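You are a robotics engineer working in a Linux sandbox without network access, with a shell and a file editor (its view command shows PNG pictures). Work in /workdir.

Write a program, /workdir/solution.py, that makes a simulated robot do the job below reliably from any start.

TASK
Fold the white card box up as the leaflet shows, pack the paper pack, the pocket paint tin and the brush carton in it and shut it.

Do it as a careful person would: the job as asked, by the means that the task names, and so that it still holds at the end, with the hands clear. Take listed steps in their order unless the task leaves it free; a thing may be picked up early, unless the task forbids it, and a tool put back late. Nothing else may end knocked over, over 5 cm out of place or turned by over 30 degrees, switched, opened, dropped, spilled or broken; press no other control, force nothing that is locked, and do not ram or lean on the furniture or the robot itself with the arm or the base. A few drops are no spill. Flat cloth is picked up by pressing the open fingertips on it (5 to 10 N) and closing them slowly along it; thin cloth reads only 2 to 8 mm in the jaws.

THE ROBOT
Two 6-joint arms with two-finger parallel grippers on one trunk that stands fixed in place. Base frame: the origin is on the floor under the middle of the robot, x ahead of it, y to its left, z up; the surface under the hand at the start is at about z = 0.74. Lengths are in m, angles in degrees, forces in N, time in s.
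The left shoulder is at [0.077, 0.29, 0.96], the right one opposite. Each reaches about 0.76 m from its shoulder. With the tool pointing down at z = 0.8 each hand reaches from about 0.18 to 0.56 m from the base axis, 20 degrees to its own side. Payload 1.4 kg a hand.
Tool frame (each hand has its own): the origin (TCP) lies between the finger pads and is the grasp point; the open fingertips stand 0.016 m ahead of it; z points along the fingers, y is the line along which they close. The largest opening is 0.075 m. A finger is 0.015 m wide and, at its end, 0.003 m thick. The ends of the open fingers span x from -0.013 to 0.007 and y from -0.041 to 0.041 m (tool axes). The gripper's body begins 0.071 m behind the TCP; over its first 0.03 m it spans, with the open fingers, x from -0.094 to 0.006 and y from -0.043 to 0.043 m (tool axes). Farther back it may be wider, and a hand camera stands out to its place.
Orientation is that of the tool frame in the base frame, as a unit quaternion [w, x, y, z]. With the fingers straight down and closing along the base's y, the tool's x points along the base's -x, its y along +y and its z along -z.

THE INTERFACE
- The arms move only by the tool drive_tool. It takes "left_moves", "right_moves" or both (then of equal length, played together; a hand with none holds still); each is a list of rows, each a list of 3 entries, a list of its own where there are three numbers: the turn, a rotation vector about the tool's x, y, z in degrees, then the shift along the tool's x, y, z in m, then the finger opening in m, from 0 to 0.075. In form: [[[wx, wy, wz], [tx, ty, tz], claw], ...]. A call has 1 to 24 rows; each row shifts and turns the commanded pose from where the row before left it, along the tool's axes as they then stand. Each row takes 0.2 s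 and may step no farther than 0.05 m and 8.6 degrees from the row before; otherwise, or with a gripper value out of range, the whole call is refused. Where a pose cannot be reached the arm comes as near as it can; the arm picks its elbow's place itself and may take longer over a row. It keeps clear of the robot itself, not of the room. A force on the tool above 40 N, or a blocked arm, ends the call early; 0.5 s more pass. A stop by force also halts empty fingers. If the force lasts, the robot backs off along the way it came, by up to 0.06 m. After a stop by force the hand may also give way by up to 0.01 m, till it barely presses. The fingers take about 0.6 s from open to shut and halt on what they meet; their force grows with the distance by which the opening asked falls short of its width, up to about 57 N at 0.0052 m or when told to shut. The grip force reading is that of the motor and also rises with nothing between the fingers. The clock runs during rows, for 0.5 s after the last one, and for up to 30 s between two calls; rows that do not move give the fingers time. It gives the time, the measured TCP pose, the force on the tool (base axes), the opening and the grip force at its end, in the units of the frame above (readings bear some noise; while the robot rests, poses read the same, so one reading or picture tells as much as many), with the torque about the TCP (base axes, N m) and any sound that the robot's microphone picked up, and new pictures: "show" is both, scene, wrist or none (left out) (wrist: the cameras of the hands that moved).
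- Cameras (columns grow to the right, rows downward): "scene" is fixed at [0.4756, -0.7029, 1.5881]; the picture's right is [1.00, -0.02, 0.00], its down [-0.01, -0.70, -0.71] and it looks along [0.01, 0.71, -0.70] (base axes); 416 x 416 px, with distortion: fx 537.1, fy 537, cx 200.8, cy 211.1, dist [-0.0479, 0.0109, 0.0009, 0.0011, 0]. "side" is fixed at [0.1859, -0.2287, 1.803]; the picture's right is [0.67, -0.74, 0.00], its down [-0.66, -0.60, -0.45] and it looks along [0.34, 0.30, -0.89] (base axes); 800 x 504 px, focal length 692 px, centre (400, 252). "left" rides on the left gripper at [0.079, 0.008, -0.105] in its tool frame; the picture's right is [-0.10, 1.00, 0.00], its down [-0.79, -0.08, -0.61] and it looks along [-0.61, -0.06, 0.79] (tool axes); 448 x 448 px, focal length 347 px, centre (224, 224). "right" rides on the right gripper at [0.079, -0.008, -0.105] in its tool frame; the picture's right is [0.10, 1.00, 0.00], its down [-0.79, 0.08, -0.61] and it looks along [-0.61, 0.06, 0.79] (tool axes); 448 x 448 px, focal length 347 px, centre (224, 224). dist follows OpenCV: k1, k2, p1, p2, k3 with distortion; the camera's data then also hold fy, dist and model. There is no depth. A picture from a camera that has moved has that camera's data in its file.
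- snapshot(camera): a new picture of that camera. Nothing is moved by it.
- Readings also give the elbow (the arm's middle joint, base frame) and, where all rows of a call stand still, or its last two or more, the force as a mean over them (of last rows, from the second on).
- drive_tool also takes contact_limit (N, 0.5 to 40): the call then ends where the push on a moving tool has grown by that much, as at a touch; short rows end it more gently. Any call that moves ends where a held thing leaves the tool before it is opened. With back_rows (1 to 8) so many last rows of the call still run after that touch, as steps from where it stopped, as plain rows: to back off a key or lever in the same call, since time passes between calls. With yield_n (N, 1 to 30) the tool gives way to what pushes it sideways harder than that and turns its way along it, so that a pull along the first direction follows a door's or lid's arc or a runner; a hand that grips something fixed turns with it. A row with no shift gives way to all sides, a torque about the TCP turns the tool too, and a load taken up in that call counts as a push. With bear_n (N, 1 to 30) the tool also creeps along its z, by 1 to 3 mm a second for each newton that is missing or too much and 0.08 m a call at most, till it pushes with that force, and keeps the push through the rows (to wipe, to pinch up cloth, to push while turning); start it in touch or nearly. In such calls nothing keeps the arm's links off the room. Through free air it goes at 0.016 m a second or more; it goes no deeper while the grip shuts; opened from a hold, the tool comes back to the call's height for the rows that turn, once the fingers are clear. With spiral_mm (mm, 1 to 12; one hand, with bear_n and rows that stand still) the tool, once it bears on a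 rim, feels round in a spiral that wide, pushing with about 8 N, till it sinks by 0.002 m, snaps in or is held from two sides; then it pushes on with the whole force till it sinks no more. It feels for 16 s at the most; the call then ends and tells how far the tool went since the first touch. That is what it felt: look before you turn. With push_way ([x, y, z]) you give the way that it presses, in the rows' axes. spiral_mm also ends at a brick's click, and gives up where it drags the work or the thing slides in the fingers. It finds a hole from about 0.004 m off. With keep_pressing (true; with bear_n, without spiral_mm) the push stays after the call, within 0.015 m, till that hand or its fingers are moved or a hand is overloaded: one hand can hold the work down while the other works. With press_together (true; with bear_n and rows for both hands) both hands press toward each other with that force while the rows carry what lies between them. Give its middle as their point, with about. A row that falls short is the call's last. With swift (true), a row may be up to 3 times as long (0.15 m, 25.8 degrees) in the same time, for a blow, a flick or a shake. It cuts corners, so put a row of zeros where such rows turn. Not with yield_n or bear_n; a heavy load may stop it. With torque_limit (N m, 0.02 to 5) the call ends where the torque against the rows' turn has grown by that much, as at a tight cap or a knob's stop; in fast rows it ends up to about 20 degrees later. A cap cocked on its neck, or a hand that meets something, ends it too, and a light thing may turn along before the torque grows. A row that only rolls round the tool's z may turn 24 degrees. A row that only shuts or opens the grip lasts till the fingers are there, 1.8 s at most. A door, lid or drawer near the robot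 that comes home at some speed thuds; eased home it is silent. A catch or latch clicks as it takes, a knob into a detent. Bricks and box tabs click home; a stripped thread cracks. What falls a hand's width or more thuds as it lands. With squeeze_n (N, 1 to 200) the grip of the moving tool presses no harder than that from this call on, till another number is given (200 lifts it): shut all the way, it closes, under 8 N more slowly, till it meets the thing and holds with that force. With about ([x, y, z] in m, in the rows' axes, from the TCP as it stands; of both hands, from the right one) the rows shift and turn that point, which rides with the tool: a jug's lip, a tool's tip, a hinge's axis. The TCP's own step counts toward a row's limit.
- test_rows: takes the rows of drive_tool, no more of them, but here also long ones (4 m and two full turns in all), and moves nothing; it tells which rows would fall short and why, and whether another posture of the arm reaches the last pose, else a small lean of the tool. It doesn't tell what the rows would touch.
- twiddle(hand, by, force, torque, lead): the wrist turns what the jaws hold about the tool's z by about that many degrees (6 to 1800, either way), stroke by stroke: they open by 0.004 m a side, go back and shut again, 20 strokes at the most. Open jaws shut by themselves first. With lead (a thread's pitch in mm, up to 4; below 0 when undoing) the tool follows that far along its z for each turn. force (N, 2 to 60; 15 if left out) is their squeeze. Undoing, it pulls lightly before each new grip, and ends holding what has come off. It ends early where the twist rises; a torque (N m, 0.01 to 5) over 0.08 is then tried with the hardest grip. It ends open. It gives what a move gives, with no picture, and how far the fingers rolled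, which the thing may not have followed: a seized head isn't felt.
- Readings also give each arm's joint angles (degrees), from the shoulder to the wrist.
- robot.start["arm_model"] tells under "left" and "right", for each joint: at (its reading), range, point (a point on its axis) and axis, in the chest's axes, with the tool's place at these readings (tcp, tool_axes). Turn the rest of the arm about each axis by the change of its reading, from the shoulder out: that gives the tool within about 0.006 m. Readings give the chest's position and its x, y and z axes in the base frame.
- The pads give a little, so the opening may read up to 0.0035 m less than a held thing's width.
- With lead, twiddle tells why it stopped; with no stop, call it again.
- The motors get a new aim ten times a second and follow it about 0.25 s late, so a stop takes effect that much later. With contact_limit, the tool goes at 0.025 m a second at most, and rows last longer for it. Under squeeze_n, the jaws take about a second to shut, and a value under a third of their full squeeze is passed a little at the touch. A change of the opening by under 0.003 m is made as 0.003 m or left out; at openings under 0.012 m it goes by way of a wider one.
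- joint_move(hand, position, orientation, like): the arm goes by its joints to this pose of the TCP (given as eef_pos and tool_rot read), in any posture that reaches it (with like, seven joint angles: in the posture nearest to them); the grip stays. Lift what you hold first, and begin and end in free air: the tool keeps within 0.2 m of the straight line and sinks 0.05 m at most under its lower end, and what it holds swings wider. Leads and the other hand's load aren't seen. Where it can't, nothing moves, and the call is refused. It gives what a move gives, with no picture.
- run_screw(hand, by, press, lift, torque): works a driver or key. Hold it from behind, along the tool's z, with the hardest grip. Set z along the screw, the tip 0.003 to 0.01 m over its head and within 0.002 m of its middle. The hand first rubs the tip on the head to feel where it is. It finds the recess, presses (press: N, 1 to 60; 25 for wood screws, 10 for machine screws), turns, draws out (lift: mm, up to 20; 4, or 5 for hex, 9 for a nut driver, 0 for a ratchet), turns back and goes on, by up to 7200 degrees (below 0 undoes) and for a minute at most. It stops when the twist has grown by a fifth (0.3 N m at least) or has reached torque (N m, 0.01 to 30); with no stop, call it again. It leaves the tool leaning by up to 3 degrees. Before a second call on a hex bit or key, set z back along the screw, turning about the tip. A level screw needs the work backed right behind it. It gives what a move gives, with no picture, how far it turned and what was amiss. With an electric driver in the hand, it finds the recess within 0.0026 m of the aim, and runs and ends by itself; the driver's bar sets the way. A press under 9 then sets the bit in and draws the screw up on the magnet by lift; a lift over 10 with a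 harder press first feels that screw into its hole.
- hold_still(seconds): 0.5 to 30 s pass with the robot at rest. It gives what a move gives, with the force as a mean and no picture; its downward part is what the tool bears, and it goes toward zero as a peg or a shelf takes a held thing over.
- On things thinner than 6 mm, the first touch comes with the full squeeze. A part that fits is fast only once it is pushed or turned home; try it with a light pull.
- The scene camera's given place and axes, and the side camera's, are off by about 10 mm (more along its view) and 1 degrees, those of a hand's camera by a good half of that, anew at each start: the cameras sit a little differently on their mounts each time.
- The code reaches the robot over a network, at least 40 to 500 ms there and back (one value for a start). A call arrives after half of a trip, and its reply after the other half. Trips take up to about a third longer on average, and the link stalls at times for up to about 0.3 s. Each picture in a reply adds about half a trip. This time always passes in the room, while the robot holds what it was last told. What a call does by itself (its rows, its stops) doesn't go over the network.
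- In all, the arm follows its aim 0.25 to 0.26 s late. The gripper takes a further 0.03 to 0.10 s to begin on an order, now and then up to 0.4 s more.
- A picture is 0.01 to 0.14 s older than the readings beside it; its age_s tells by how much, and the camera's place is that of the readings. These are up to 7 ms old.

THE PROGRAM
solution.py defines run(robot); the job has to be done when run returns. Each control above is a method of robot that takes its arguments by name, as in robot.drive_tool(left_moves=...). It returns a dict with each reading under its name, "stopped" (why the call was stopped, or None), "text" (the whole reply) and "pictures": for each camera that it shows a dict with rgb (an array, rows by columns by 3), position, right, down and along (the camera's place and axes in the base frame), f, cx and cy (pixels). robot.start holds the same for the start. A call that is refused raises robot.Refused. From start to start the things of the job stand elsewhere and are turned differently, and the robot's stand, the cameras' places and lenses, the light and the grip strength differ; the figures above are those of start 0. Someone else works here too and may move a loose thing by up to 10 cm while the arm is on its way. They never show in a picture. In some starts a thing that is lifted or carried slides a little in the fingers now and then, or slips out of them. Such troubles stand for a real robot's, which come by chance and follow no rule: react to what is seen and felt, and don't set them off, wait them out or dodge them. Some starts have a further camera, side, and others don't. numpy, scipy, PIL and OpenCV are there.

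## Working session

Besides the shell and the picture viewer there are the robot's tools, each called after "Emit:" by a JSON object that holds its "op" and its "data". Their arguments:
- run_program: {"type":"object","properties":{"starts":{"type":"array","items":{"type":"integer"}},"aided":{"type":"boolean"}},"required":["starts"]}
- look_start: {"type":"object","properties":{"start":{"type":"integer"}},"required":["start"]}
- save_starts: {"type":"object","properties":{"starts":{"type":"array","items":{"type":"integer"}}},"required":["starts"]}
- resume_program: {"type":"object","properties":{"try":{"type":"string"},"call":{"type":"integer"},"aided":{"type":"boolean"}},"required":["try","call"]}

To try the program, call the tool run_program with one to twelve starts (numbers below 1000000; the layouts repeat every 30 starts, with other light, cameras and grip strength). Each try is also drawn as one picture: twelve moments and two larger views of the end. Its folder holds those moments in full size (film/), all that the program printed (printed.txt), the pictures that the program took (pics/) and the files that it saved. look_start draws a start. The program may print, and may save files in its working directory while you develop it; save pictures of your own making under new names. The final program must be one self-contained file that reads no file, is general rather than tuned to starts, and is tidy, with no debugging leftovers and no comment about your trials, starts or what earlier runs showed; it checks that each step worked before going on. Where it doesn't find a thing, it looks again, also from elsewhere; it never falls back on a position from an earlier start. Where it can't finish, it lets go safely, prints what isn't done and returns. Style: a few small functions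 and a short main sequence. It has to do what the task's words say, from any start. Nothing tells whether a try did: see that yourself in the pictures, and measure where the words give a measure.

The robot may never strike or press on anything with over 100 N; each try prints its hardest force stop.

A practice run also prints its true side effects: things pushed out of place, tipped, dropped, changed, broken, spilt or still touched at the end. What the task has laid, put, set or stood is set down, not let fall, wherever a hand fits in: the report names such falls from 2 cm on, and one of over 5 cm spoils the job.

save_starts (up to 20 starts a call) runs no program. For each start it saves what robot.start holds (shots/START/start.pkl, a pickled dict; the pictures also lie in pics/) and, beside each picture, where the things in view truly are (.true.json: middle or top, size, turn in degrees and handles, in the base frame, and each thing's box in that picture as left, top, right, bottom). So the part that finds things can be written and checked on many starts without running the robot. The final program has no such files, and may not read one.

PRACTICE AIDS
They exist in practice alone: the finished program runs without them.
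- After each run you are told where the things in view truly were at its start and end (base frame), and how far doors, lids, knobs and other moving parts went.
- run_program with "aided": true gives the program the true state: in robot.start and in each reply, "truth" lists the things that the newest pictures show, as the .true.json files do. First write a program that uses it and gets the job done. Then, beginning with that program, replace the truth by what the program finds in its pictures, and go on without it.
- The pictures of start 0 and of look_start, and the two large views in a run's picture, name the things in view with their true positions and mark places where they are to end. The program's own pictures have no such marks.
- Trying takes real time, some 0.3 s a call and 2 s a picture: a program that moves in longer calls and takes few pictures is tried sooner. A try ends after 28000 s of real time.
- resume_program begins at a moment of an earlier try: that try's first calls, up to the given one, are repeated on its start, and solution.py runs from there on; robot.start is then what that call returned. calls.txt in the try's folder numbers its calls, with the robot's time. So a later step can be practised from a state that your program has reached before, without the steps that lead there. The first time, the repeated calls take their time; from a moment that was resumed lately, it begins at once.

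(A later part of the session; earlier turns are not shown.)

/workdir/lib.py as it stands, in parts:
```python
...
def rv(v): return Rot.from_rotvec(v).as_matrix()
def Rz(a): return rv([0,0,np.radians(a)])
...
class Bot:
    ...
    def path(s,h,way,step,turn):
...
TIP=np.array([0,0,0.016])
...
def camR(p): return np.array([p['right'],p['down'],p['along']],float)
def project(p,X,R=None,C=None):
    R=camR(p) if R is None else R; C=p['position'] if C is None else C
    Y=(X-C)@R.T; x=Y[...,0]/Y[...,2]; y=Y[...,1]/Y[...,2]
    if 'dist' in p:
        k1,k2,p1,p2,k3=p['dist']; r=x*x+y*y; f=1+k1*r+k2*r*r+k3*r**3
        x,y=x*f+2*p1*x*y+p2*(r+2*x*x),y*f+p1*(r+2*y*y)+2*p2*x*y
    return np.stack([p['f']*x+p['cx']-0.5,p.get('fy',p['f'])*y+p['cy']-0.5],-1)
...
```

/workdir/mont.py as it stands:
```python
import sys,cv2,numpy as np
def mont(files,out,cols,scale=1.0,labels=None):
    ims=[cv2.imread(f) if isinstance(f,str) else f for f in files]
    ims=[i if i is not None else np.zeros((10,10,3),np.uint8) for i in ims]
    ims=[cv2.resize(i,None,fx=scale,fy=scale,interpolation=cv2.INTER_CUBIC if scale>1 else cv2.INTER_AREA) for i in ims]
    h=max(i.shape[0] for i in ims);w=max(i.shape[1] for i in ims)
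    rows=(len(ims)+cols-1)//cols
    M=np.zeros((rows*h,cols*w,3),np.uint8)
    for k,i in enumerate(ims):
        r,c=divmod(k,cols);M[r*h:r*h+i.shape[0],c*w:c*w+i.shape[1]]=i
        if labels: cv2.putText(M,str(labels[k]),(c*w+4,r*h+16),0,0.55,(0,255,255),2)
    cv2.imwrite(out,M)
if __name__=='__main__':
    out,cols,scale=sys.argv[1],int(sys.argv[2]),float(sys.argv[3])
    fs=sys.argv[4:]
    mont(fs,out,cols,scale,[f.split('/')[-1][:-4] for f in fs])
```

View /workdir/v/a.png

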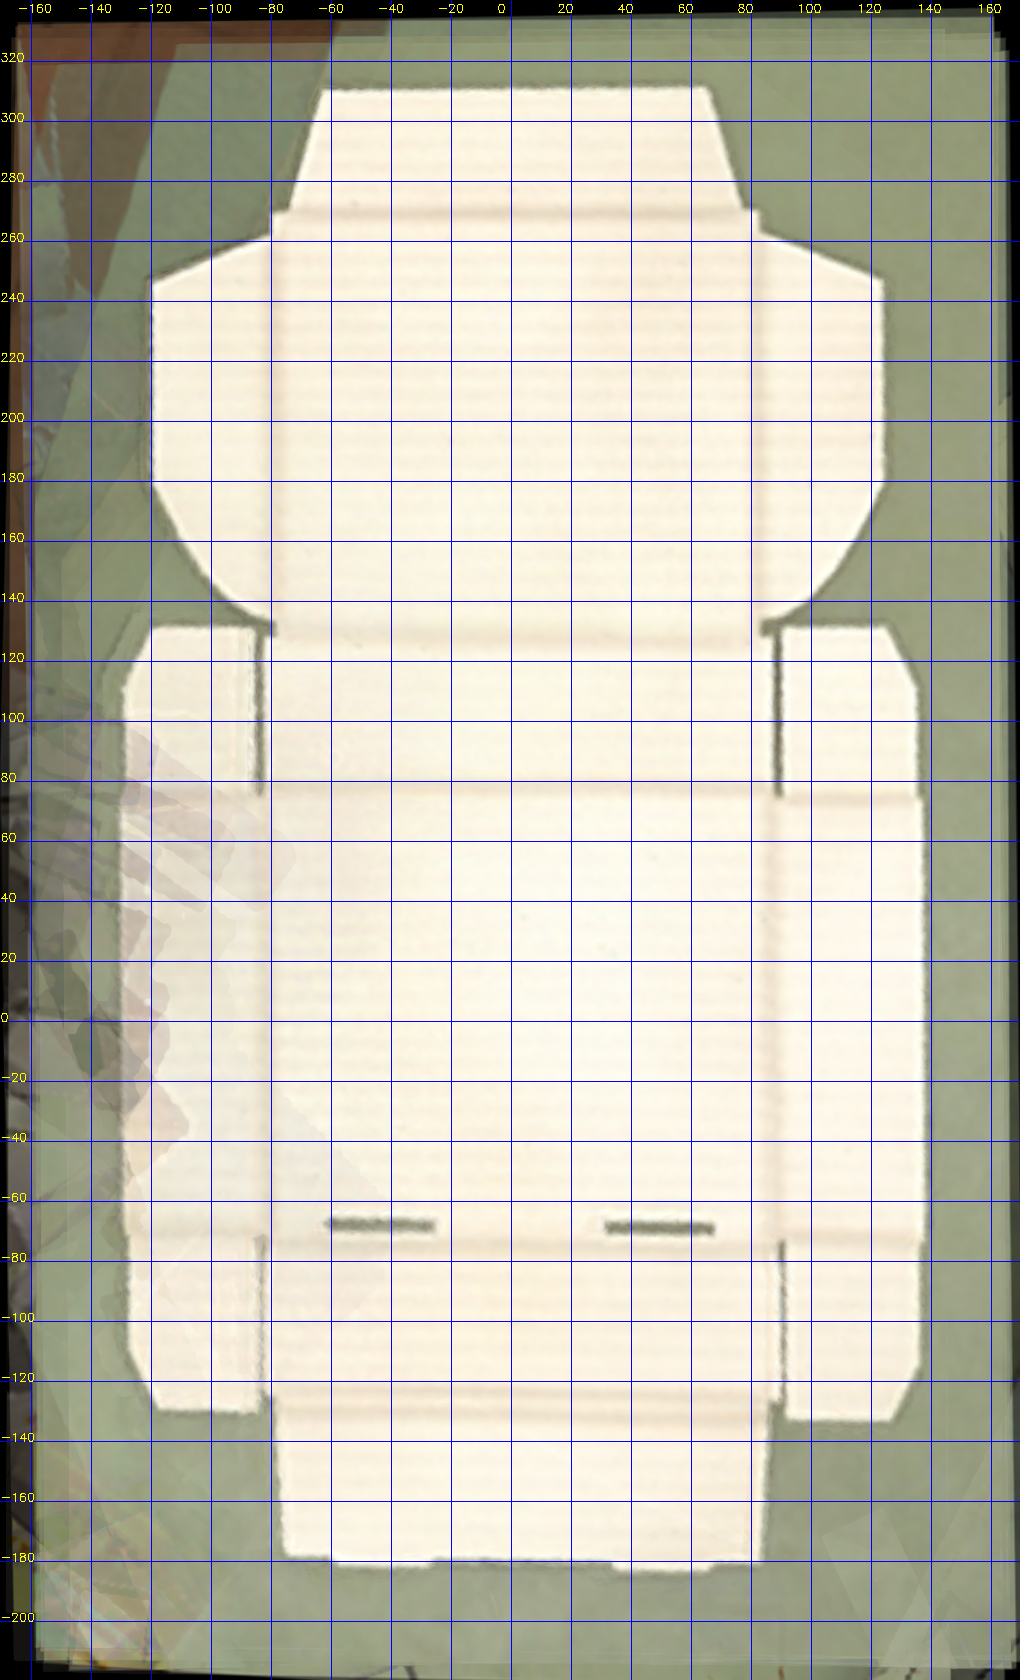

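```bash
cd /workdir; cat > flat.py <<'E'
from lib import *
from scipy.ndimage import map_coordinates
HALF=[(0,311),(64.5,311),(75.5,270),(82,270),(82,263),(122,247),(122,180),(116,167),(108,154),(98,143),(90,137),(82,133),(82,127),(86,127),(86,75),
(89,75),(89,131),(124,131),(134.5,111),(134.5,74),(136.5,73),(136.5,-73),(134.5,-74),(134.5,-112),(124,-132),(89,-132),(89,-75),(86.5,-75),(86.5,-126),(83,-127),(83,-134),(80,-180.5),(63,-180.5),(62,-183),(32,-183),(31,-180.5),(0,-180.5)]
SLOT=[(29,-71),(65,-71),(65,-67),(29,-67),(29,-71)]
def samples(polys,ds=3.0):
    P=[];N=[];I=[]
    for pi,poly in enumerate(polys):
      for k,(a,b) in enumerate(zip(poly[:-1],poly[1:])):
        a=np.array(a,float);b=np.array(b,float);L=np.linalg.norm(b-a)
        if L<4.5: continue
        t=(b-a)/L;n=np.array([-t[1],t[0]])
        m=max(1,int((L-3)/ds))
        for u in (np.arange(m)+0.5)/m*(L-3)+1.5:
            for sx in(1,-1): P.append([(a+u*t)[0]*sx,(a+u*t)[1],2.8]);N.append([n[0]*sx,n[1],0]);I.append((pi,k,u/L))
    return np.array(P)/1000,np.array(N),I
def fitcam(pic,X,N,R,C,mask=None,coarse=True):
    g=np.log(pic['rgb'].astype(np.float32).mean(2)+20)
    dark=cv2.dilate(cv2.morphologyEx((pic['rgb'].max(2)<70).astype(np.uint8),cv2.MORPH_OPEN,np.ones((7,7))),np.ones((9,9))) if mask is None else mask
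    H,W=g.shape
    def pn(R,C):
        u=project(pic,X,R,C);T=np.cross(N,[0,0,1.]);t=project(pic,X+T*1e-4,R,C)-u;n=np.c_[t[:,1],-t[:,0]];n/=np.linalg.norm(n,axis=1)[:,None]
        n*=np.sign(((project(pic,X+N*1e-4,R,C)-u)*n).sum(1))[:,None]
        return u,n,((X-C)@R[2]>0.02)
    if coarse:
        gb=cv2.GaussianBlur(g,(0,0),2.5);gx=cv2.Sobel(gb,-1,1,0)/8;gy=cv2.Sobel(gb,-1,0,1)/8
        m=np.hypot(gx,gy);k=(1-dark)/np.maximum(m,0.04);gx*=k;gy*=k
        best=(-1e9,R)
        S=np.stack(np.meshgrid(np.arange(-48,49,3),np.arange(-48,49,3)),-1).reshape(-1,2)
        for roll in np.arange(-9,9.1,1.5):
            R1=Rz(roll)@R;u,n,ok=pn(R1,C);ok&=(np.abs(u-224)<280).all(1);u=u[ok][::2];n=n[ok][::2]
            U=np.rint(u[None]+S[:,None]).astype(int);ins=((U>=0)&(U<W)).all(2);U=np.clip(U,0,W-1)
            sc=(-(gx[U[...,1],U[...,0]]*n[:,0]+gy[U[...,1],U[...,0]]*n[:,1])*ins).sum(1)
            j=sc.argmax()
            if sc[j]>best[0]: best=(sc[j],rv(np.array([-S[j,1],S[j,0],0])/pic['f']*0.87)@R1)
        R=best[1]
    R0,C0=R,C
    for rng_,bl in[(14,1.5),(10,1.2),(7,1),(5,.8),(3,.7),(3,.7),(2.5,.7)]:
        gb=cv2.GaussianBlur(np.exp(g),(0,0),bl)
        u,n,ok=pn(R,C);ok&=((u>4)&(u<W-5)).all(1)
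        ok[ok]&=dark[u[ok,1].astype(int),u[ok,0].astype(int)]==0
        s=np.arange(-rng_,rng_+.1,.25);Q=u[ok,None]+n[ok,None]*s[:,None]
        v=map_coordinates(gb,[Q[...,1],Q[...,0]],order=3,mode='nearest',prefilter=False);d=-np.gradient(v,axis=1)*4
        j=(d*np.exp(-0.5*(s/rng_/1.2)**2)).argmax(1);st=d[np.arange(len(j)),j];good=(st>8)&(j>0)&(j<len(s)-1)
        idx=np.where(ok)[0][good];tgt=(u[ok]+n[ok]*s[j][:,None])[good];nn=n[idx]
        for _ in range(4):
            f=lambda x:((project(pic,X[idx],rv(x[:3])@R,C+x[3:])-tgt)*nn).sum(1)
            r=f(np.zeros(6));J=np.array([(f(np.eye(6)[k]*1e-5)-r)/1e-5 for k in range(6)]).T
            w=1/(1+(r/(rng_/5))**2)**2
            Pw=np.diag([0,0,0,1,1,1])/0.02**2+np.diag([1,1,1,0,0,0])*10
            A=J.T@(J*w[:,None])+Pw
            x=-np.linalg.solve(A,J.T@(w*r)+Pw@np.r_[0,0,0,C-C0]);R=rv(x[:3])@R;C=C+x[3:]
    return R,C,dict(idx=idx,r=r,w=w,tgt=tgt,n=nn,nvis=ok.sum(),cov=np.linalg.inv(A),A=A)
def ortho(R): u,_,v=np.linalg.svd(R); return u@v
E
python3 - <<'E'
from flat import *
from mont import *
data,start=pickle.load(open('runs/008_start18/data.pkl','rb'))
X,N,I=samples([HALF,SLOT])
c=np.array([0.4247,0.0817,0.74]);B=Rz(0.2)
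out=[];fits=[]
for k,d in enumerate(data):
    p=d['pic'];R0=ortho(camR(p))
    R,C,o=fitcam(p,X@B.T+c,N@B.T,R0,p['position'])
    e=np.degrees(Rot.from_matrix(R.T@R0).as_rotvec())
    Rt=R.T@R0;tip=d['pose'][0]+d['pose'][1]@TIP
    print(k,d['h'][0],np.round(d['q']).astype(int),np.round(e,1),np.round(1000*(C-p['position']),1),np.round(1000*(Rt@(tip-p['position'])+C-tip),1),o['nvis'],int((abs(o['r'])<1).sum()))
    im=p['rgb'][:,:,::-1].copy()
    for u in project(p,X@B.T+c,R,C).astype(int): 
        if (abs(u)<1000).all(): cv2.circle(im,tuple(map(int,u)),1,(0,0,255),-1)
    out.append(im);fits.append((R,C,o))
pickle.dump(fits,open('fits.pkl','wb'))
mont(out[:4]+out[22:26],'v/a.png',4,1)
E
```

```text
0 l [ 24  41  73  66  89 -10] [0.8 2.9 1.2] [ 1.7 11.5  9.4] [-3.5 14.4  5.8] 195 180
1 l [ 28  18 118  40 109 -59] [-0.1  2.4  1.2] [ 7.  14.2  0.3] [ 2.4 14.5 -0.6] 190 160
2 l [ 21  24  89  64 103 -16] [-0.1  3.6  1.1] [5.2 9.8 8.6] [-1.9 10.9  4.2] 259 236
3 l [ 21  17 102  63  88 -32] [0.7 3.6 1. ] [ 7.7 11.2  8. ] [ 1.4 13.4  5. ] 323 301
4 l [ 44  24 106  64 121  42] [0.8 2.3 1.1] [ 3.8 10.4  9.3] [-0.8 13.5  5.9] 319 258
5 l [ 39   8 147 -12  87  69] [ 1.1  3.2 -0.5] [-1.8 13.7 -1.9] [-6.4 14.1 -8.8] 318 295
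6 l [29 49 68 60 88 54] [0.2 1.9 0.7] [-3.3  9.5  3. ] [-7.5 10.8  0.5] 136 133
7 l [  8  25 115  26  66  44] [-1.   2.8  0.3] [-2.   6.7  3.2] [-7.5  5.2 -0.8] 227 204
8 l [14 28 97 60 92 12] [-1.8  3.   0.7] [ 4.2 15.2  9.3] [-2.6 12.1  5.9] 252 202
9 l [  1  43  88  56  54 -28] [-0.8  3.3  0.7] [ 4.2 10.7  5.6] [ 0.9 10.3  3.8] 299 273
10 l [ 36  43  75  68  95 -91] [2.2 3.  0.6] [16.3  2.2 -0.2] [10.2  6.4  1.3] 222 212
11 l [ -8  12 124  40  56  47] [-2.7  2.5 -0.1] [0.4 9.8 4.9] [-5.2  3.5  2.7] 345 269
12 l [ 15   9 127  28 104   9] [-1.   3.7  0.9] [-0.5  8.7  7.7] [-6.7  8.8  0.5] 213 183
13 l [ 28  22  97  68 105 -81] [0.  2.4 1.3] [12.4 13.5 -0.1] [ 7.5 12.8  1.2] 265 215
14 l [ 33  36  81  66  96 -17] [1.4 3.  1.2] [ 6.9 11.5  9.6] [ 1.4 15.5  6.1] 347 280
15 l [-19  39  89  68  57 -47] [-2.   2.6  0.9] [2.6 7.5 4.6] [0.8 5.9 5.3] 464 417
16 l [ 11  17 110  50  89 -85] [-0.5  2.5  0.8] [ 6.2  8.9 -1.5] [ 2.2  7.7 -0.3] 296 266
17 l [22 34 81 65 91 -1] [-0.3  3.7  1.3] [ 5.9 12.8  9.4] [-1.2 13.8  5.1] 166 164
18 l [30 57 54 74 87 80] [0.  1.8 1. ] [-0.2  9.1  6.1] [-5.1  9.9  4.8] 196 170
19 l [ 34  48  71  62  91 -87] [2.3 2.9 0.8] [13.8  7.6  0.5] [ 8.4 11.8  0.8] 189 174
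20 l [ -5  19 126  26  49  49] [-2.   2.9  0.2] [0.1 6.2 6.5] [-5.8  2.3  3.7] 333 260
21 l [ 40  32  84  61 102 -54] [2.1 3.4 0.9] [14.2  8.2  6.4] [ 7.4 13.   3.7] 295 283
22 r [33 50 58 75 82 75] [-2.1 -0.6 -0.9] [-2.2 -3.9 -9.6] [-1.4 -9.3 -7.7] 228 203
23 r [ 34  29 106  30  68 -20] [-2.4  1.1 -1.3] [ 8.9 -3.4 -3.5] [ 9.9 -7.6 -8.9] 412 321
24 r [ 40   4 136   8  86 -72] [-2.   1.3 -1.5] [10.1  1.6  0.2] [11.  -1.7 -3.8] 518 438
25 r [ 34  50  58  67  84 -39] [-2.2  0.3 -0.9] [ 7.   1.7 -2.4] [ 7.8 -2.8 -6. ] 368 325
26 r [ 60  21 118  13 113 105] [-1.5 -1.4 -1.3] [  2.3  -6.8 -17.5] [  3.3 -11.5 -13.7] 355 313
27 r [ 30  39  67  74  73 -23] [-2.3  0.6 -0.9] [ 9.5 -1.6 -2.9] [ 9.8 -6.4 -6.9] 469 406
28 r [ 51  50  44  82  88 102] [-2.3 -1.7 -1. ] [ -6.5  -4.7 -14.7] [ -3.6 -10.6 -11. ] 364 313
29 r [ 56  56  52  66 101  33] [-1.7 -0.7 -1.4] [ 6.4 -6.2 -4.1] [  8.4 -11.5  -3.8] 279 244
30 r [ 48  46  72  62  90 -55] [-2.5  0.2 -1.1] [11.   2.1 -1.1] [11.8 -2.9 -4.2] 259 201
31 r [ 45  43  78  58  87 -53] [-3.1  0.5 -0.7] [12.   3.2 -0.5] [11.8 -2.9 -4.4] 251 204
32 r [ 59  53  63  66 131 -53] [-0.9 -1.7 -0.6] [ 6.3  4.4 -1. ] [10.5  1.8  0.1] 353 218
33 r [ 43  12 124  21  89 -72] [-2.1  1.  -1.2] [ 9.8  3.7 -1.4] [10.   0.  -4.9] 397 341
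34 r [ 42  28  98  37  89 -20] [-1.8  0.1 -1.1] [ 6.9 -1.2 -2.5] [ 8.4 -5.2 -5.5] 432 376
35 r [  33   35   80   59   75 -107] [-3.3  1.2 -0.8] [ 8.6  8.2 -2.1] [ 7.4  3.4 -4.7] 249 224
36 r [44 51 44 82 77 13] [-2.2 -0.5 -1.3] [ 3.  -2.4 -7.4] [ 5.6 -8.1 -9.5] 424 346
37 r [ 30  33  84  63  76 -92] [-2.8  0.9 -0.8] [ 6.3  6.3 -4.2] [ 5.8  2.2 -7.4] 304 282
38 r [ 47  56  39  80  89 -52] [-2.5  0.2 -0.9] [ 8.2  4.8 -1. ] [ 9.1 -0.1 -4.5] 367 337
39 r [39 55 48 82 89  5] [-2.2 -0.2 -0.8] [ 9.3 -4.5 -3.2] [ 10.4 -10.1  -4.6] 322 252
40 r [ 41  53  45  82  89 -92] [-3.1  0.6 -1. ] [ 8.6  7.4 -4.8] [ 8.2  1.8 -7.1] 357 310
41 r [44 53 49 76 96 30] [-1.6 -1.2 -1. ] [ 0.1 -8.2 -7.4] [  2.7 -13.   -6. ] 185 182
42 r [  36   34   94   41   79 -105] [-2.2  0.3 -1.5] [ 1.6  4.5 -4. ] [ 3.1  1.8 -6.5] 204 185
43 r [45 36 80 61 90 44] [-1.7 -0.9 -1.2] [ 3.4 -7.9 -7.3] [  5.4 -13.1  -6.3] 299 245
```

View /workdir/v/a.png

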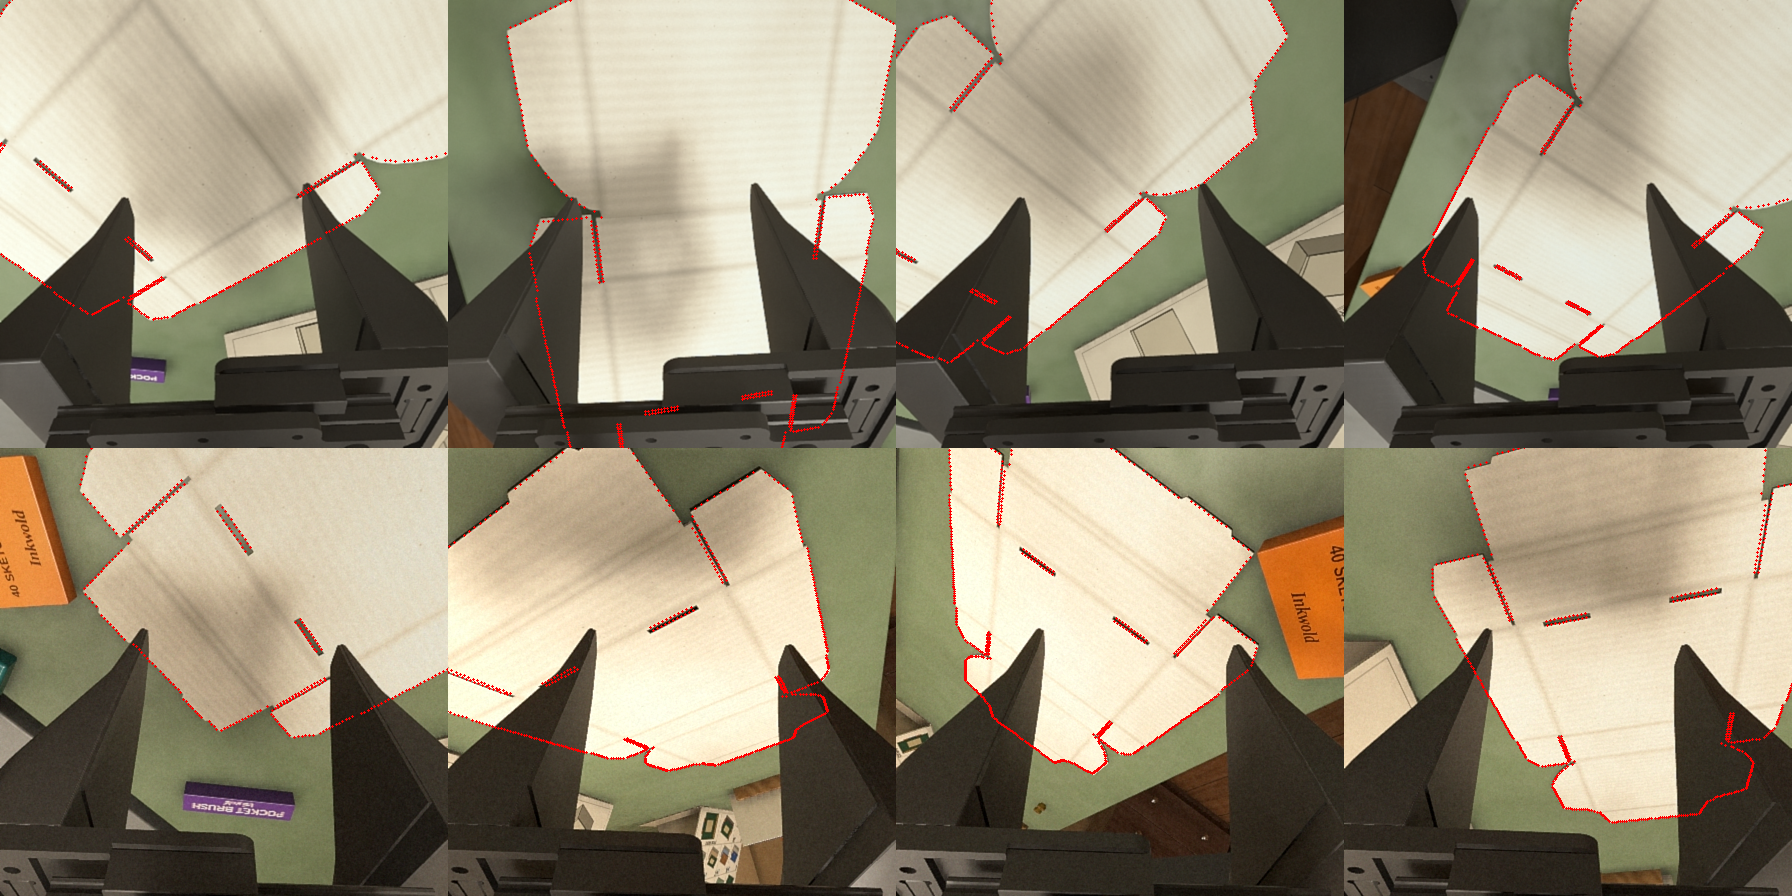

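```bash
cd /workdir; cat > refine.py <<'E'
from flat import *
from scipy.optimize import least_squares
data,start=pickle.load(open('runs/008_start18/data.pkl','rb'))
fits=pickle.load(open('fits.pkl','rb'))
c=np.array([0.4247,0.0817,0.74]);B=Rz(0.2)
polys=[np.array(HALF,float),np.array(SLOT,float)]
for it in range(4):
    X,N,I=samples(polys);rows=[];rhs=[];nf=[]
    off=[0,len(polys[0])]
    for d,(R,C,o) in zip(data,fits):
        p=d['pic'];R,C,o=fitcam(p,X@B.T+c,N@B.T,R,C,coarse=False);nf.append((R,C,o))
        Xi=X[o['idx']]@B.T+c;Ni=N[o['idx']]@B.T
        sc=((project(p,Xi+Ni*1e-3,R,C)-project(p,Xi,R,C))*o['n']).sum(1)
        for i,r,s in zip(o['idx'],o['r'],sc):
            if abs(r)>3 or s<0.6: continue
            pi,k,u=I[i];n=N[i][:2]*[np.sign(X[i][0]),1];row=np.zeros((len(polys[0])+5,2));row[off[pi]+k]=n*(1-u);row[off[pi]+k+1]=n*u
            w=1/(1+r*r);rows.append(row.ravel()*s*w);rhs.append(-r*w)
    fits=nf;A=np.array(rows);x=np.linalg.solve(A.T@A+3*np.eye(A.shape[1]),A.T@rhs).reshape(-1,2)
    polys[0]+=x[:off[1]];polys[1]+=x[off[1]:];polys[0][[0,-1],0]=0
    print(np.sqrt(np.mean(np.square(rhs))))
print(np.round(polys[0],1).tolist());print(np.round(polys[1],1).tolist())
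pickle.dump(fits,open('fits.pkl','wb'))
E
python3 refine.py
cat > armfit.py <<'E'
from flat import *
from scipy.optimize import least_squares
data,start=pickle.load(open('runs/008_start18/data.pkl','rb'))
fits=pickle.load(open('fits.pkl','rb'))
for h in('left','right'):
    K=Kin(start,h);D=[(d,f) for k,(d,f) in enumerate(zip(data,fits)) if d['h']==h and k!=32]
    print('fk err',np.max([np.linalg.norm(K.fk(d['q'])[0]-d['pose'][0]) for d,f in D]))
    pre=[]
    for d,(R,C,o) in D:
        p,Rt,P,A=K.fk(d['q'],True)
        coms=[(P[1]+P[2])/2,(P[2]+P[3])/2,P[4],P[5]+0.05*Rt[:,2]];m=[1.2,0.9,0.45,1.0];first=[1,2,3,5]
        tau=np.array([sum(A[j]@np.cross(cc-P[j],[0,0,-9.8*mm]) for cc,mm,f in zip(coms,m,first) if f>=j) for j in range(6)])
        qc=K.ik(*d['cmd'],d['q'])[0]
        pre.append((P,A,tau,ortho(camR(d['pic'])),d['pic']['position'],R,C,np.linalg.cholesky(o['A']/6).T,np.sign(qc-d['q'])))
    def res(x,mode,raw=False):
        out=[]
        for P,A,tau,R0,C0,R,C,L,sg in pre:
            dq=x[:6].copy()
            if 'g' in mode: dq=dq+x[12:18]*tau
            if 'b' in mode: dq=dq+x[18:24]*np.tanh(tau/0.1)
            if 'd' in mode: dq=dq+x[24:30]*sg
            dq=np.radians(dq)
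            w=A.T@dq+R0.T@np.radians(x[6:9]);t=np.cross(A,C0-P).T@dq+R0.T@x[9:12]/1000
            R1=R0@rv(w).T;e=np.r_[Rot.from_matrix(R1@R.T).as_rotvec(),C0+t-C]
            if raw:
                tipc=np.array([0,-0.012,0.143]);out.append(np.r_[np.degrees(R.T@e[:3]),1000*(R1.T@tipc+C0+t-R.T@tipc-C)])
            else: out.append(np.r_[np.degrees(e[:3])/0.25,e[3:]/0.0012])
        return np.array(out) if raw else np.r_[np.ravel(out),x[:6]/2,x[6:9]/0.6,x[9:12]/4,x[12:]/1]
    for mode in['','g','b','gb','gd','gbd']:
        x=least_squares(res,np.zeros(30),args=(mode,)).x
        print(h,mode,np.round(res(x,mode,True).std(0),2));print('    ',np.round(x[:12],1),np.round(x[12:],2))
E
python3 armfit.py
```

```text
0.28097254544960887
0.2541243464899412
0.22280094688639154
0.19696076104471
[[0.0, 310.7], [64.3, 311.0], [76.2, 270.3], [81.8, 270.0], [81.9, 263.1], [122.7, 246.9], [123.0, 180.1], [116.6, 166.6], [108.7, 153.2], [99.2, 141.8], [90.5, 136.2], [82.2, 132.7], [82.1, 127.0], [86.2, 127.0], [86.2, 75.0], [89.3, 75.0], [89.2, 131.4], [124.1, 131.3], [134.2, 111.4], [134.1, 74.0], [136.2, 73.0], [136.2, -73.0], [134.2, -74.0], [134.3, -112.0], [124.1, -132.1], [89.5, -132.1], [89.5, -75.0], [87.3, -75.0], [87.7, -126.0], [83.5, -127.0], [83.3, -134.0], [80.6, -180.2], [63.0, -180.2], [62.0, -183.2], [32.0, -183.2], [31.0, -180.2], [0.0, -180.2]]
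[[29.0, -71.2], [65.0, -71.2], [65.0, -66.9], [29.0, -66.9], [29.0, -71.0]]
fk err 0.0007539408991361195
left  [0.45 0.43 0.19 2.32 2.72 1.74]
     [-1.3  1.3 -2.6  3.9 -1.1 -0.6  0.7  0.  -0.4  5.9 -1.4 -2.5] [0. 0. 0. 0. 0. 0. 0. 0. 0. 0. 0. 0. 0. 0. 0. 0. 0. 0.]
left g [0.5  0.37 0.2  1.48 2.22 1.52]
     [-1.4  1.4 -1.   3.9 -1.  -0.6  0.7 -0.1 -0.4  5.5 -2.  -1.7] [-0.   -0.02 -0.4   1.04 -0.32 -0.    0.    0.    0.    0.    0.    0.    0.    0.    0.    0.    0.    0.  ]
left b [0.46 0.37 0.19 1.95 2.73 1.68]
     [-1.3  1.  -2.1  3.8 -1.1 -0.6  0.7 -0.  -0.4  5.9 -1.6 -2.1] [-0.    0.    0.    0.   -0.   -0.   -0.    0.26 -0.53  0.34 -0.08 -0.    0.    0.    0.    0.    0.    0.  ]
left gb [0.48 0.35 0.2  1.49 2.22 1.53]
     [-1.4  1.1 -0.4  3.9 -1.  -0.6  0.7 -0.1 -0.4  5.5 -2.  -1.7] [-0.   -0.02 -0.52  0.76 -1.11 -0.   -0.    0.28 -0.09  0.2   0.31 -0.    0.    0.    0.    0.    0.    0.  ]
left gd [0.48 0.38 0.15 1.41 2.   1.43]
     [-1.4  1.3 -2.   4.  -1.  -0.6  0.7 -0.2 -0.4  5.3 -1.9 -1.4] [ 0.    0.   -0.19  0.99 -0.57 -0.   -0.    0.   -0.   -0.    0.    0.   -0.14  0.04  0.17 -0.   -0.13 -0.04]
left gbd [0.47 0.36 0.15 1.42 2.02 1.44]
     [-1.4  1.  -1.2  3.9 -1.  -0.6  0.7 -0.2 -0.4  5.3 -1.9 -1.4] [-0.   -0.   -0.29  0.76 -1.3   0.   -0.    0.26 -0.31  0.17  0.32 -0.   -0.14  0.04  0.17  0.02 -0.1  -0.05]
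fk err 0.0007157865225925487
right  [0.12 0.18 0.19 0.81 1.45 1.47]
     [ 0.2  1.1 -1.1  1.3  2.2  0.7 -0.3  0.1  0.7 -8.6 -1.4  3.7] [0. 0. 0. 0. 0. 0. 0. 0. 0. 0. 0. 0. 0. 0. 0. 0. 0. 0.]
right g [0.17 0.14 0.19 0.8  1.35 0.81]
     [ 0.2  2.  -1.1  1.3  2.2  0.7 -0.2  0.1  0.7 -8.6 -1.3  3.5] [-0.   -0.09 -0.02  0.2   0.21 -0.    0.    0.    0.    0.    0.    0.    0.    0.    0.    0.    0.    0.  ]
right b [0.11 0.15 0.19 0.63 1.45 1.45]
     [ 0.2  0.9 -0.9  0.9  2.2  0.7 -0.2  0.1  0.7 -8.6 -1.6  3.8] [ 0.   -0.   -0.    0.   -0.   -0.    0.    0.22 -0.22  0.49  0.04 -0.    0.    0.    0.    0.    0.    0.  ]
right gb [0.16 0.14 0.19 0.7  1.35 0.82]
     [ 0.2  1.7 -0.7  0.9  2.2  0.7 -0.2  0.1  0.7 -8.6 -1.2  3.4] [-0.   -0.1  -0.05  0.05  0.1  -0.    0.    0.43 -0.18  0.38  0.02 -0.    0.    0.    0.    0.    0.    0.  ]
right gd [0.17 0.12 0.16 0.76 1.17 0.62]
     [ 0.2  1.9 -2.3  1.3  2.2  0.7 -0.2  0.1  0.7 -8.5 -1.3  3.4] [ 0.   -0.07  0.22  0.09 -0.01 -0.    0.    0.   -0.   -0.   -0.   -0.   -0.08 -0.05  0.02 -0.04 -0.07 -0.06]
right gbd [0.15 0.12 0.16 0.7  1.14 0.67]
     [ 0.2  1.6 -1.8  1.   2.2  0.7 -0.2  0.1  0.7 -8.5 -1.3  3.4] [-0.   -0.08  0.2  -0.05 -0.02 -0.    0.    0.4  -0.44  0.43  0.   -0.   -0.08 -0.04  0.07  0.01 -0.08 -0.06]
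```

```bash
cd /workdir; python3 - <<'E'
from flat import *
data,start=pickle.load(open('runs/008_start18/data.pkl','rb'))
for h in('left','right'):
    K=Kin(start,h);prev=None
    for d in data:
        if d['h']!=h: continue
        qc=K.ik(*d['cmd'],d['q'])[0]; qm=K.ik(*d['pose'],d['q'])[0]
        if prev is not None and prev[1]<12: print(np.round(qc-qm,1),np.round(qc-prev[0]).astype(int),np.round(1000*(d['pose'][0]-d['cmd'][0]),1))
        prev=(qc,0 if prev is None else prev[1]+1)
E
```

```text
[ 0.5 -1.3  1.  -0.8  1.  -0.4] [  4 -25  47 -27  21 -49] [-0.2  0.4 -4.6]
[-0.2  0.9 -1.1  0.6 -0.8  0.6] [ -7   9 -31  25  -8  43] [-1.4  2.   1.8]
[ 0.2 -1.2  1.  -0.7 -0.5 -0.4] [  1 -10  15  -2 -15 -16] [ 2.   1.6 -1.4]
[ 0.1  0.7  0.7 -0.3  1.   0.5] [23 10  4  1 35 74] [ 0.8 -4.   4.3]
[-0.5 -0.9  0.7 -0.9 -0.7  0.5] [ -6 -19  41 -76 -36  27] [-1.1  0.2 -4.5]
[-0.3  1.5 -1.5  0.8  0.4 -0.5] [ -9  44 -81  74   2 -16] [-2.8 -2.9  5.4]
[-0.1 -1.5  1.  -0.9 -0.7 -0.3] [-21 -27  50 -35 -23 -10] [-0.   1.2 -6.6]
[ 0.2  1.1 -1.   0.5  0.4 -0.7] [  6   6 -20  35  27 -32] [-1.9 -0.2  2. ]
[ 0.1  0.9 -0.9 -0.4 -1.  -0.6] [-14  15  -9  -4 -40 -39] [-4.8  3.1  1.8]
[-0.3  1.1 -0.8  0.3  0.7 -0.6] [ 35   1 -12  13  44 -63] [-3.6 -2.7  3.5]
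[-0.3 -1.2  0.9 -0.7 -1.   0.5] [-43 -34  51 -29 -41 139] [ 0.5  1.2 -4.4]
[ 0.2 -1.   0.8 -0.8  0.8 -0.5] [ 23  -3   4 -13  50 -40] [-0.5 -1.5 -2.5]
[ 0.3 -1.2  0.4 -0.3 -0.7 -0.6] [  1 -24  49 -46 -14 -96] [ 0.7 -3.7 -6.8]
[ 0.3 -1.2  0.9 -1.   0.7 -0.7] [  6 -24  30 -23  20 -52] [-0.6  0.  -4.5]
[-0.3  1.3 -1.1  0.5 -0.7  0.8] [ -7  48 -80  60  -4  34] [-0.5 -0.1  5.7]
[ 0.2 -1.4  1.  -1.1  1.   0.9] [ 26 -32  62 -55  31 143] [-1.8  0.1 -7.7]
[ 0.1  1.4 -1.1  0.7 -0.8 -0.7] [ -29   22  -53   63  -41 -129] [ 0.3 -3.   4.2]
[-0.1  1.1 -0.4  0.   0.5  0.5] [ 20  10 -22   7  16 126] [-3.1  0.5  7.3]
[ 0.   0.8  0.4 -0.2  0.7 -0.8] [  5   6   9 -16  14 -70] [-0.1  3.7  8.3]
[ 0.  -1.4  0.4 -0.2 -0.5 -0.7] [ -7 -12  20  -4 -12 -88] [-0.4 -2.4 -8.2]
[-0.  -1.5  0.4 -0.2 -0.6  0.7] [-3 -3  6 -4 -3  3] [ 0.3 -2.3 -8.4]
[-0.2  1.2 -1.1  0.5  1.2 -0.7] [ 14  13 -17   9  45  -1] [-4.3  1.   1.2]
[-0.2 -1.3  0.8 -0.7 -0.4 -0.6] [-16 -43  63 -46 -43 -18] [-0.7 -0.4 -4.8]
[-0.2  1.1 -1.2  0.8  0.7  0.5] [  0  18 -29  17   1  53] [-3.   1.1  2.4]
```

```bash
cd /workdir; cat > c_arm.py <<'E'
import re

import cv2
import numpy as np
from scipy.ndimage import map_coordinates
from scipy.spatial.transform import Rotation

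TABLE = 0.74
OPEN = 0.075
TIP = np.array([0.002, 0.0, 0.016])      # middle of the fingertips in the tool frame
UP = np.array([0.0, 0.0, 1.0])


class Failed(Exception):
    """A step could not be completed."""


# ---------------------------------------------------------------- geometry

def unit(v):
    v = np.asarray(v, float)
    return v / np.linalg.norm(v)


def turn(rotvec):
    return cv2.Rodrigues(np.asarray(rotvec, float))[0]


def rotvec(R):
    return Rotation.from_matrix(R).as_rotvec()


def about(axis, degrees):
    return turn(unit(axis) * np.radians(degrees))


def yaw(degrees):
    return about(UP, degrees)


def squared(R):
    u, _, vt = np.linalg.svd(np.asarray(R, float))
    return u @ vt


def wrap(degrees):
    return (degrees + 180.0) % 360.0 - 180.0


def cross(a, b):
    return a[..., [1, 2, 0]] * b[..., [2, 0, 1]] - a[..., [2, 0, 1]] * b[..., [1, 2, 0]]


def tool(blade, lean=0.0, toward=0.0):
    """Fingers down with their slanted edge toward azimuth blade, tips then leaned toward an azimuth."""
    a = np.radians(toward)
    return about([np.sin(a), -np.cos(a), 0], lean) @ yaw(blade) @ np.diag([-1.0, 1.0, -1.0])


# ---------------------------------------------------------------- arms

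class Arm:
    """Kinematics of one arm, with the errors of its joint readings and its friction."""

    JOINTS = [0, 1, 3, 4, 5, 6]
    LAG = np.array([0.2, 1.2, 0.95, 0.65, 0.7, 0.6])
    # joint zeros (deg), sag (deg per N m), camera turn (deg) and camera shift (mm)
    SPREAD = np.array([1.2, 1.5, 1.5, 2.0, 2.0, 1.5, 0.12, 0.2, 0.5, 0.6, 0.6, 0.6, 5.0, 4.0, 4.0])

    def __init__(self, start, name):
        model, chest = start["arm_model"][name], np.array(start["chest position"])
        self.name = name
        self.zero = np.array(model["at"])[self.JOINTS]
        self.low, self.high = np.array(model["range"])[self.JOINTS].T
        self.points = np.array(model["point"])[self.JOINTS] + chest
        self.axes = np.array([unit(model["axis"][j]) for j in self.JOINTS])
        self.home = squared(np.array(model["tool_axes"]).T)
        self.home_tip = np.array(model["tcp"]) + chest + self.home @ TIP
        self.error = np.zeros(len(self.SPREAD))
        self.q = self.zero.copy()
        self.read(start)
        self.command = self.forward(self.q)[:2]
        self.aim = self.q.copy()
        self.heading = np.zeros(6)
        self.opening = min(self.width, OPEN)

    def forward(self, q):
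        R, t, points, axes = np.eye(3), np.zeros(3), [], []
        for point, axis, angle in zip(self.points, self.axes, np.radians(q - self.zero)):
            points.append(R @ point + t)
            axes.append(R @ axis)
            step = turn(axis * angle)
            t, R = R @ (point - step @ point) + t, R @ step
        return R @ self.home_tip + t, R @ self.home, np.array(points), np.array(axes)

    def inverse(self, tip, R, q):
        """Joint angles for a fingertip pose, and by how much they miss it."""
        for _ in range(50):
            p, S, points, axes = self.forward(q)
            miss = np.r_[tip - p, 0.2 * rotvec(R @ S.T)]
            if np.abs(miss).max() < 2e-5:
                break
            J = np.r_[cross(axes, p - points).T, 0.2 * axes.T]
            step = np.degrees(np.linalg.solve(J.T @ J + 2e-5 * np.eye(6), J.T @ miss))
            moved = np.clip(q + step * min(1.0, 25 / np.abs(step).max()), self.low, self.high)
            if np.abs(moved - q).max() < 1e-3:
                break
            q = moved
        return q, np.linalg.norm(miss)

    def load(self, q):
        """Gravity torque on the shoulder, elbow and wrist."""
        _, R, points, axes = self.forward(q)
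        masses = [(1.2, (points[1] + points[2]) / 2), (0.9, (points[2] + points[3]) / 2),
                  (0.45, points[4]), (1.0, points[5] + 0.05 * R[:, 2])]
        return np.array([sum(axes[j] @ cross(c - points[j], -9.8 * m * UP) for m, c in masses[j - 1:])
                         for j in (1, 2, 3)])

    def bend(self, load, error=None):
        """True minus read joint angles."""
        error = self.error if error is None else error
        return error[:6] + np.r_[0, error[6:9] * load, 0, 0]

    def true_pose(self, q):
        return self.forward(q + self.bend(self.load(q)))[:2]

    def solve(self, tip, R, near):
        q, miss = self.inverse(tip, R, near + self.error[:6])
        return q - self.bend(self.load(q)), miss

    def read(self, reply):
        angles = np.array(reply[self.name + "_joint angles"])[self.JOINTS]
        R = self.forward(angles)[1]
        self.q = self.inverse(np.array(reply[self.name + "_eef_pos"]) + R @ TIP, R, angles)[0]
        self.width = reply[self.name + "_grip_width"]
        self.force = np.array(reply[self.name + "_ft_force"])

    @property
    def pose(self):
        return self.true_pose(self.q)

    @property
    def goal(self):
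        return self.true_pose(self.aim)

    def track(self, waypoints, step, swing):
        """Joint angles and openings along straight lines through (tip, orientation, opening)."""
        (p, R), opening, q, out = self.goal, self.opening, self.aim, []
        for p1, R1, opening1 in waypoints:
            p1, R1 = p if p1 is None else p1, R if R1 is None else R1
            opening = opening if opening1 is None else opening1
            twist = rotvec(R.T @ R1)
            count = max(1, int(np.ceil(max(np.linalg.norm(p1 - p) / step,
                                           np.degrees(np.linalg.norm(twist)) / swing) - 1e-3)))
            for share in np.arange(1, count + 1) / count:
                q, miss = self.solve(p + (p1 - p) * share, R @ turn(twist * share), q)
                if miss > 0.004:
                    print('    unreachable', self.name, np.round(q), round(miss, 4))
                out.append((q, opening))
            p, R = p1, R1
        return out

    def row(self, q, opening):
        """The next row toward joint angles q; each joint is led by its friction lag."""
        moving = np.abs(q - self.aim) > 0.04
        self.heading = np.where(moving, np.sign(q - self.aim), self.heading)
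        p1, R1 = self.forward(np.clip(q + self.LAG * self.heading, self.low + 0.3, self.high - 0.3))[:2]
        p, R = self.command
        twist, shift = np.degrees(rotvec(R.T @ R1)), R.T @ (p1 - R1 @ TIP - p + R @ TIP)
        twist *= min(1.0, 8.5 / (np.linalg.norm(twist) + 1e-9))
        shift *= min(1.0, 0.049 / (np.linalg.norm(shift) + 1e-9))
        R1 = R @ turn(np.radians(twist))
        self.command = (p - R @ TIP + R @ shift + R1 @ TIP, R1)
        self.aim, self.opening = q, float(np.clip(opening, 0.0, OPEN))
        return [twist.tolist(), shift.tolist(), self.opening]


class Robot:
    """Both arms, moved by the true poses of their fingertips."""

    def __init__(self, link):
        self.link = link
        self.left, self.right = Arm(link.start, "left"), Arm(link.start, "right")
        self.arms = (self.left, self.right)
        self.reply = link.start

    def take(self, reply):
        self.reply = reply
        for arm in self.arms:
            arm.read(reply)

    def play(self, tracks, **options):
        count = max(map(len, tracks.values()))
        for first in range(0, count, 24):
            rows = {arm.name + "_moves": [arm.row(*track[min(k, len(track) - 1)])
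                                          for k in range(first, min(first + 24, count))]
                    for arm, track in tracks.items()}
            self.take(self.link.drive_tool(**rows, **options))

    def follow(self, paths, step=0.03, swing=6.0, **options):
        self.play({arm: arm.track(path, step, swing) for arm, path in paths.items()}, **options)

    def move(self, arm, tip=None, R=None, opening=None, **options):
        self.follow({arm: [(tip, R, opening)]}, **options)

    def settle(self, arm, tolerance=0.001, tries=3):
        """Nudge the joints that friction has left short of their aim."""
        extra = np.zeros(6)
        aim = arm.aim
        for _ in range(tries):
            if np.linalg.norm(arm.pose[0] - arm.true_pose(aim)[0]) < tolerance:
                break
            off = aim - arm.q
            extra = np.where(np.abs(off) > 0.06, np.where(np.sign(off) == arm.heading, extra + off, 0.6 * extra), extra)
            arm.heading = np.where(np.abs(off) > 0.06, np.sign(off), arm.heading)
            arm.aim = aim + extra
            self.play({arm: [(arm.aim, arm.opening)]})
        arm.aim = aim

    def jump(self, arm, tip, R):
        """Go by the joints to a pose in free air."""
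        q, miss = arm.solve(tip, R, arm.aim)
        p, S = arm.forward(q)[:2]
        x, y, z, w = Rotation.from_matrix(S).as_quat()
        self.take(self.link.joint_move(hand=arm.name, position=(p - S @ TIP).tolist(), orientation=[w, x, y, z],
                                       like=np.insert(q, 2, 0.0).tolist()))
        arm.command, arm.aim, arm.heading = (p, S), q, np.zeros(6)
E
cat > dev.py <<'E'
import pickle, numpy as np
np.set_printoptions(precision=4,suppress=True,linewidth=200)
SHORT={'left side':'L','right side':'R','left back ear':'LB','right back ear':'RB','left front ear':'LF','right front ear':'RF','back wall':'back','front wall':'front','wall top':'top','inner wall':'inner','lid':'lid','lid flap':'flap','left lid wing':'LW','right lid wing':'RW'}
class Link:
    """wraps the robot: counts calls, keeps the newest truth, prints remarks"""
    def __init__(s,robot,n=0):
        s.r=robot;s.start=robot.start;s.Refused=robot.Refused;s.n=n;s.truth={};s.seen={};s.note(robot.start)
    def note(s,r):
        for t in r.get('truth') or []:
            k=t['name'].replace('white card box ','');k=SHORT.get(k,k);s.truth[k]=t;s.seen[k]=s.n
    def __getattr__(s,name):
        def call(**kw):
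            s.n+=1;r=getattr(s.r,name)(**kw);s.note(r)
            if r['stopped']: print('  STOP',s.n,r['stopped'][:200])
            if name!='test_rows':
              for l in r['text'].split('\n'):
                if any(w in l for w in('short','sound','heard','click','thud')): print('  !',s.n,l[:220])
            return r
        return call
    def angles(s): return ' '.join('%s=%.0f%s'%(k,t['now'],'' if s.seen[k]==s.n else '?') for k,t in s.truth.items() if 'now' in t and abs(t['now'])>0.5)
    def box(s):
        t=s.truth['white card box'];c=np.array(t['centre']);c[2]=0.74
        a=np.radians(t['yaw']);return c,np.array([[np.cos(a),-np.sin(a),0],[np.sin(a),np.cos(a),0],[0,0,1]])
def status(bot,t='',arms=None):
    L=bot.link;c,B=L.box();x=L.truth['white card box']
    f=lambda a:'%s%s F%s g%.0f'%(a.name[0],np.round(1000*B.T@(a.pose[0]-c),1),np.round(B.T@a.force).astype(int),1000*a.width)
    print(L.n,t,*[f(a) for a in arms or bot.arms],L.angles(),'|',x['centre'],x['yaw'],x['tilt'])
def snap(bot,*cams):
    for c in cams: r=bot.link.snapshot(camera=c)
    return r['pictures'].get(c)
def save(bot,extra=None):
    pickle.dump(([a.__dict__ for a in bot.arms],extra,bot.link.truth),open(f'state_{bot.link.n}.pkl','wb'));print('saved at',bot.link.n)
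def restore(bot,run,n):
    A,extra,truth=pickle.load(open(f'/workdir/runs/{run}/state_{n}.pkl','rb'))
    for a,d in zip(bot.arms,A): a.__dict__.update(d)
    bot.link.n=n;bot.link.seen={**{k:0 for k in truth},**{k:n for k in bot.link.truth}};bot.link.truth={**truth,**bot.link.truth};return extra
CAL18={'left':[-1.4,1.4,-1.,3.9,-1.,-0.6,-0.02,-0.4,1.04,0.7,-0.1,-0.4,5.5,-2,-1.7],'right':[0.2,2.,-1.1,1.3,2.2,0.7,-0.09,-0.02,0.2,-0.2,0.1,0.7,-8.6,-1.3,3.5]}
E
cat > solution.py <<'E'
import sys; sys.path.insert(0,'/workdir')
from c_arm import *
from dev import *
def run(robot):
    bot=Robot(Link(robot));L,R=bot.arms
    for a in bot.arms: a.error=np.array(CAL18[a.name])
    c,B=bot.link.box(); P=lambda x,y,z:c+B@np.array([x,y,z])
    st=lambda t='':status(bot,t,[L])
    T=lambda t:B@tool(-90,t,0)
    bot.move(R,np.array([0.25,-0.45,1.0]),tool(-30))
    fin=lambda x,y,z,t,g:P(x,y,z)+T(t)@[0,g/2,0]
    for tgt in [(0.05,0,0.1),(0.0,0.05,0.05),(0.0,0.04,0.05),(0.07,0.04,0.03)]:
        bot.move(L,P(*tgt),T(0)); st(tgt); bot.settle(L,0.0005); st()
    bot.move(L,fin(0.070,0.02,0.015,-2,0.075),T(-2),0.075); bot.settle(L); st()
    bot.move(L,fin(0.070,0.02,-0.005,-2,0.075),step=0.005); st()
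    snap(bot,'left'); save(bot)
    bot.move(L,opening=0.0,squeeze_n=6); st()
    snap(bot,'left')
    g=L.width
    for t in [5,10,15,20,30,40,50]:
        bot.move(L,fin(0.070+(0.075-g)/2,0.02,-0.005,t,g),T(t),swing=2); st(t)
        if t in(20,40): snap(bot,'left')
    bot.move(L,opening=0.075); st()
    bot.move(L,L.goal[0]+[0,0,0.06]); st()
    snap(bot,'left','scene'); st()
E
```

```text
(no output)
```

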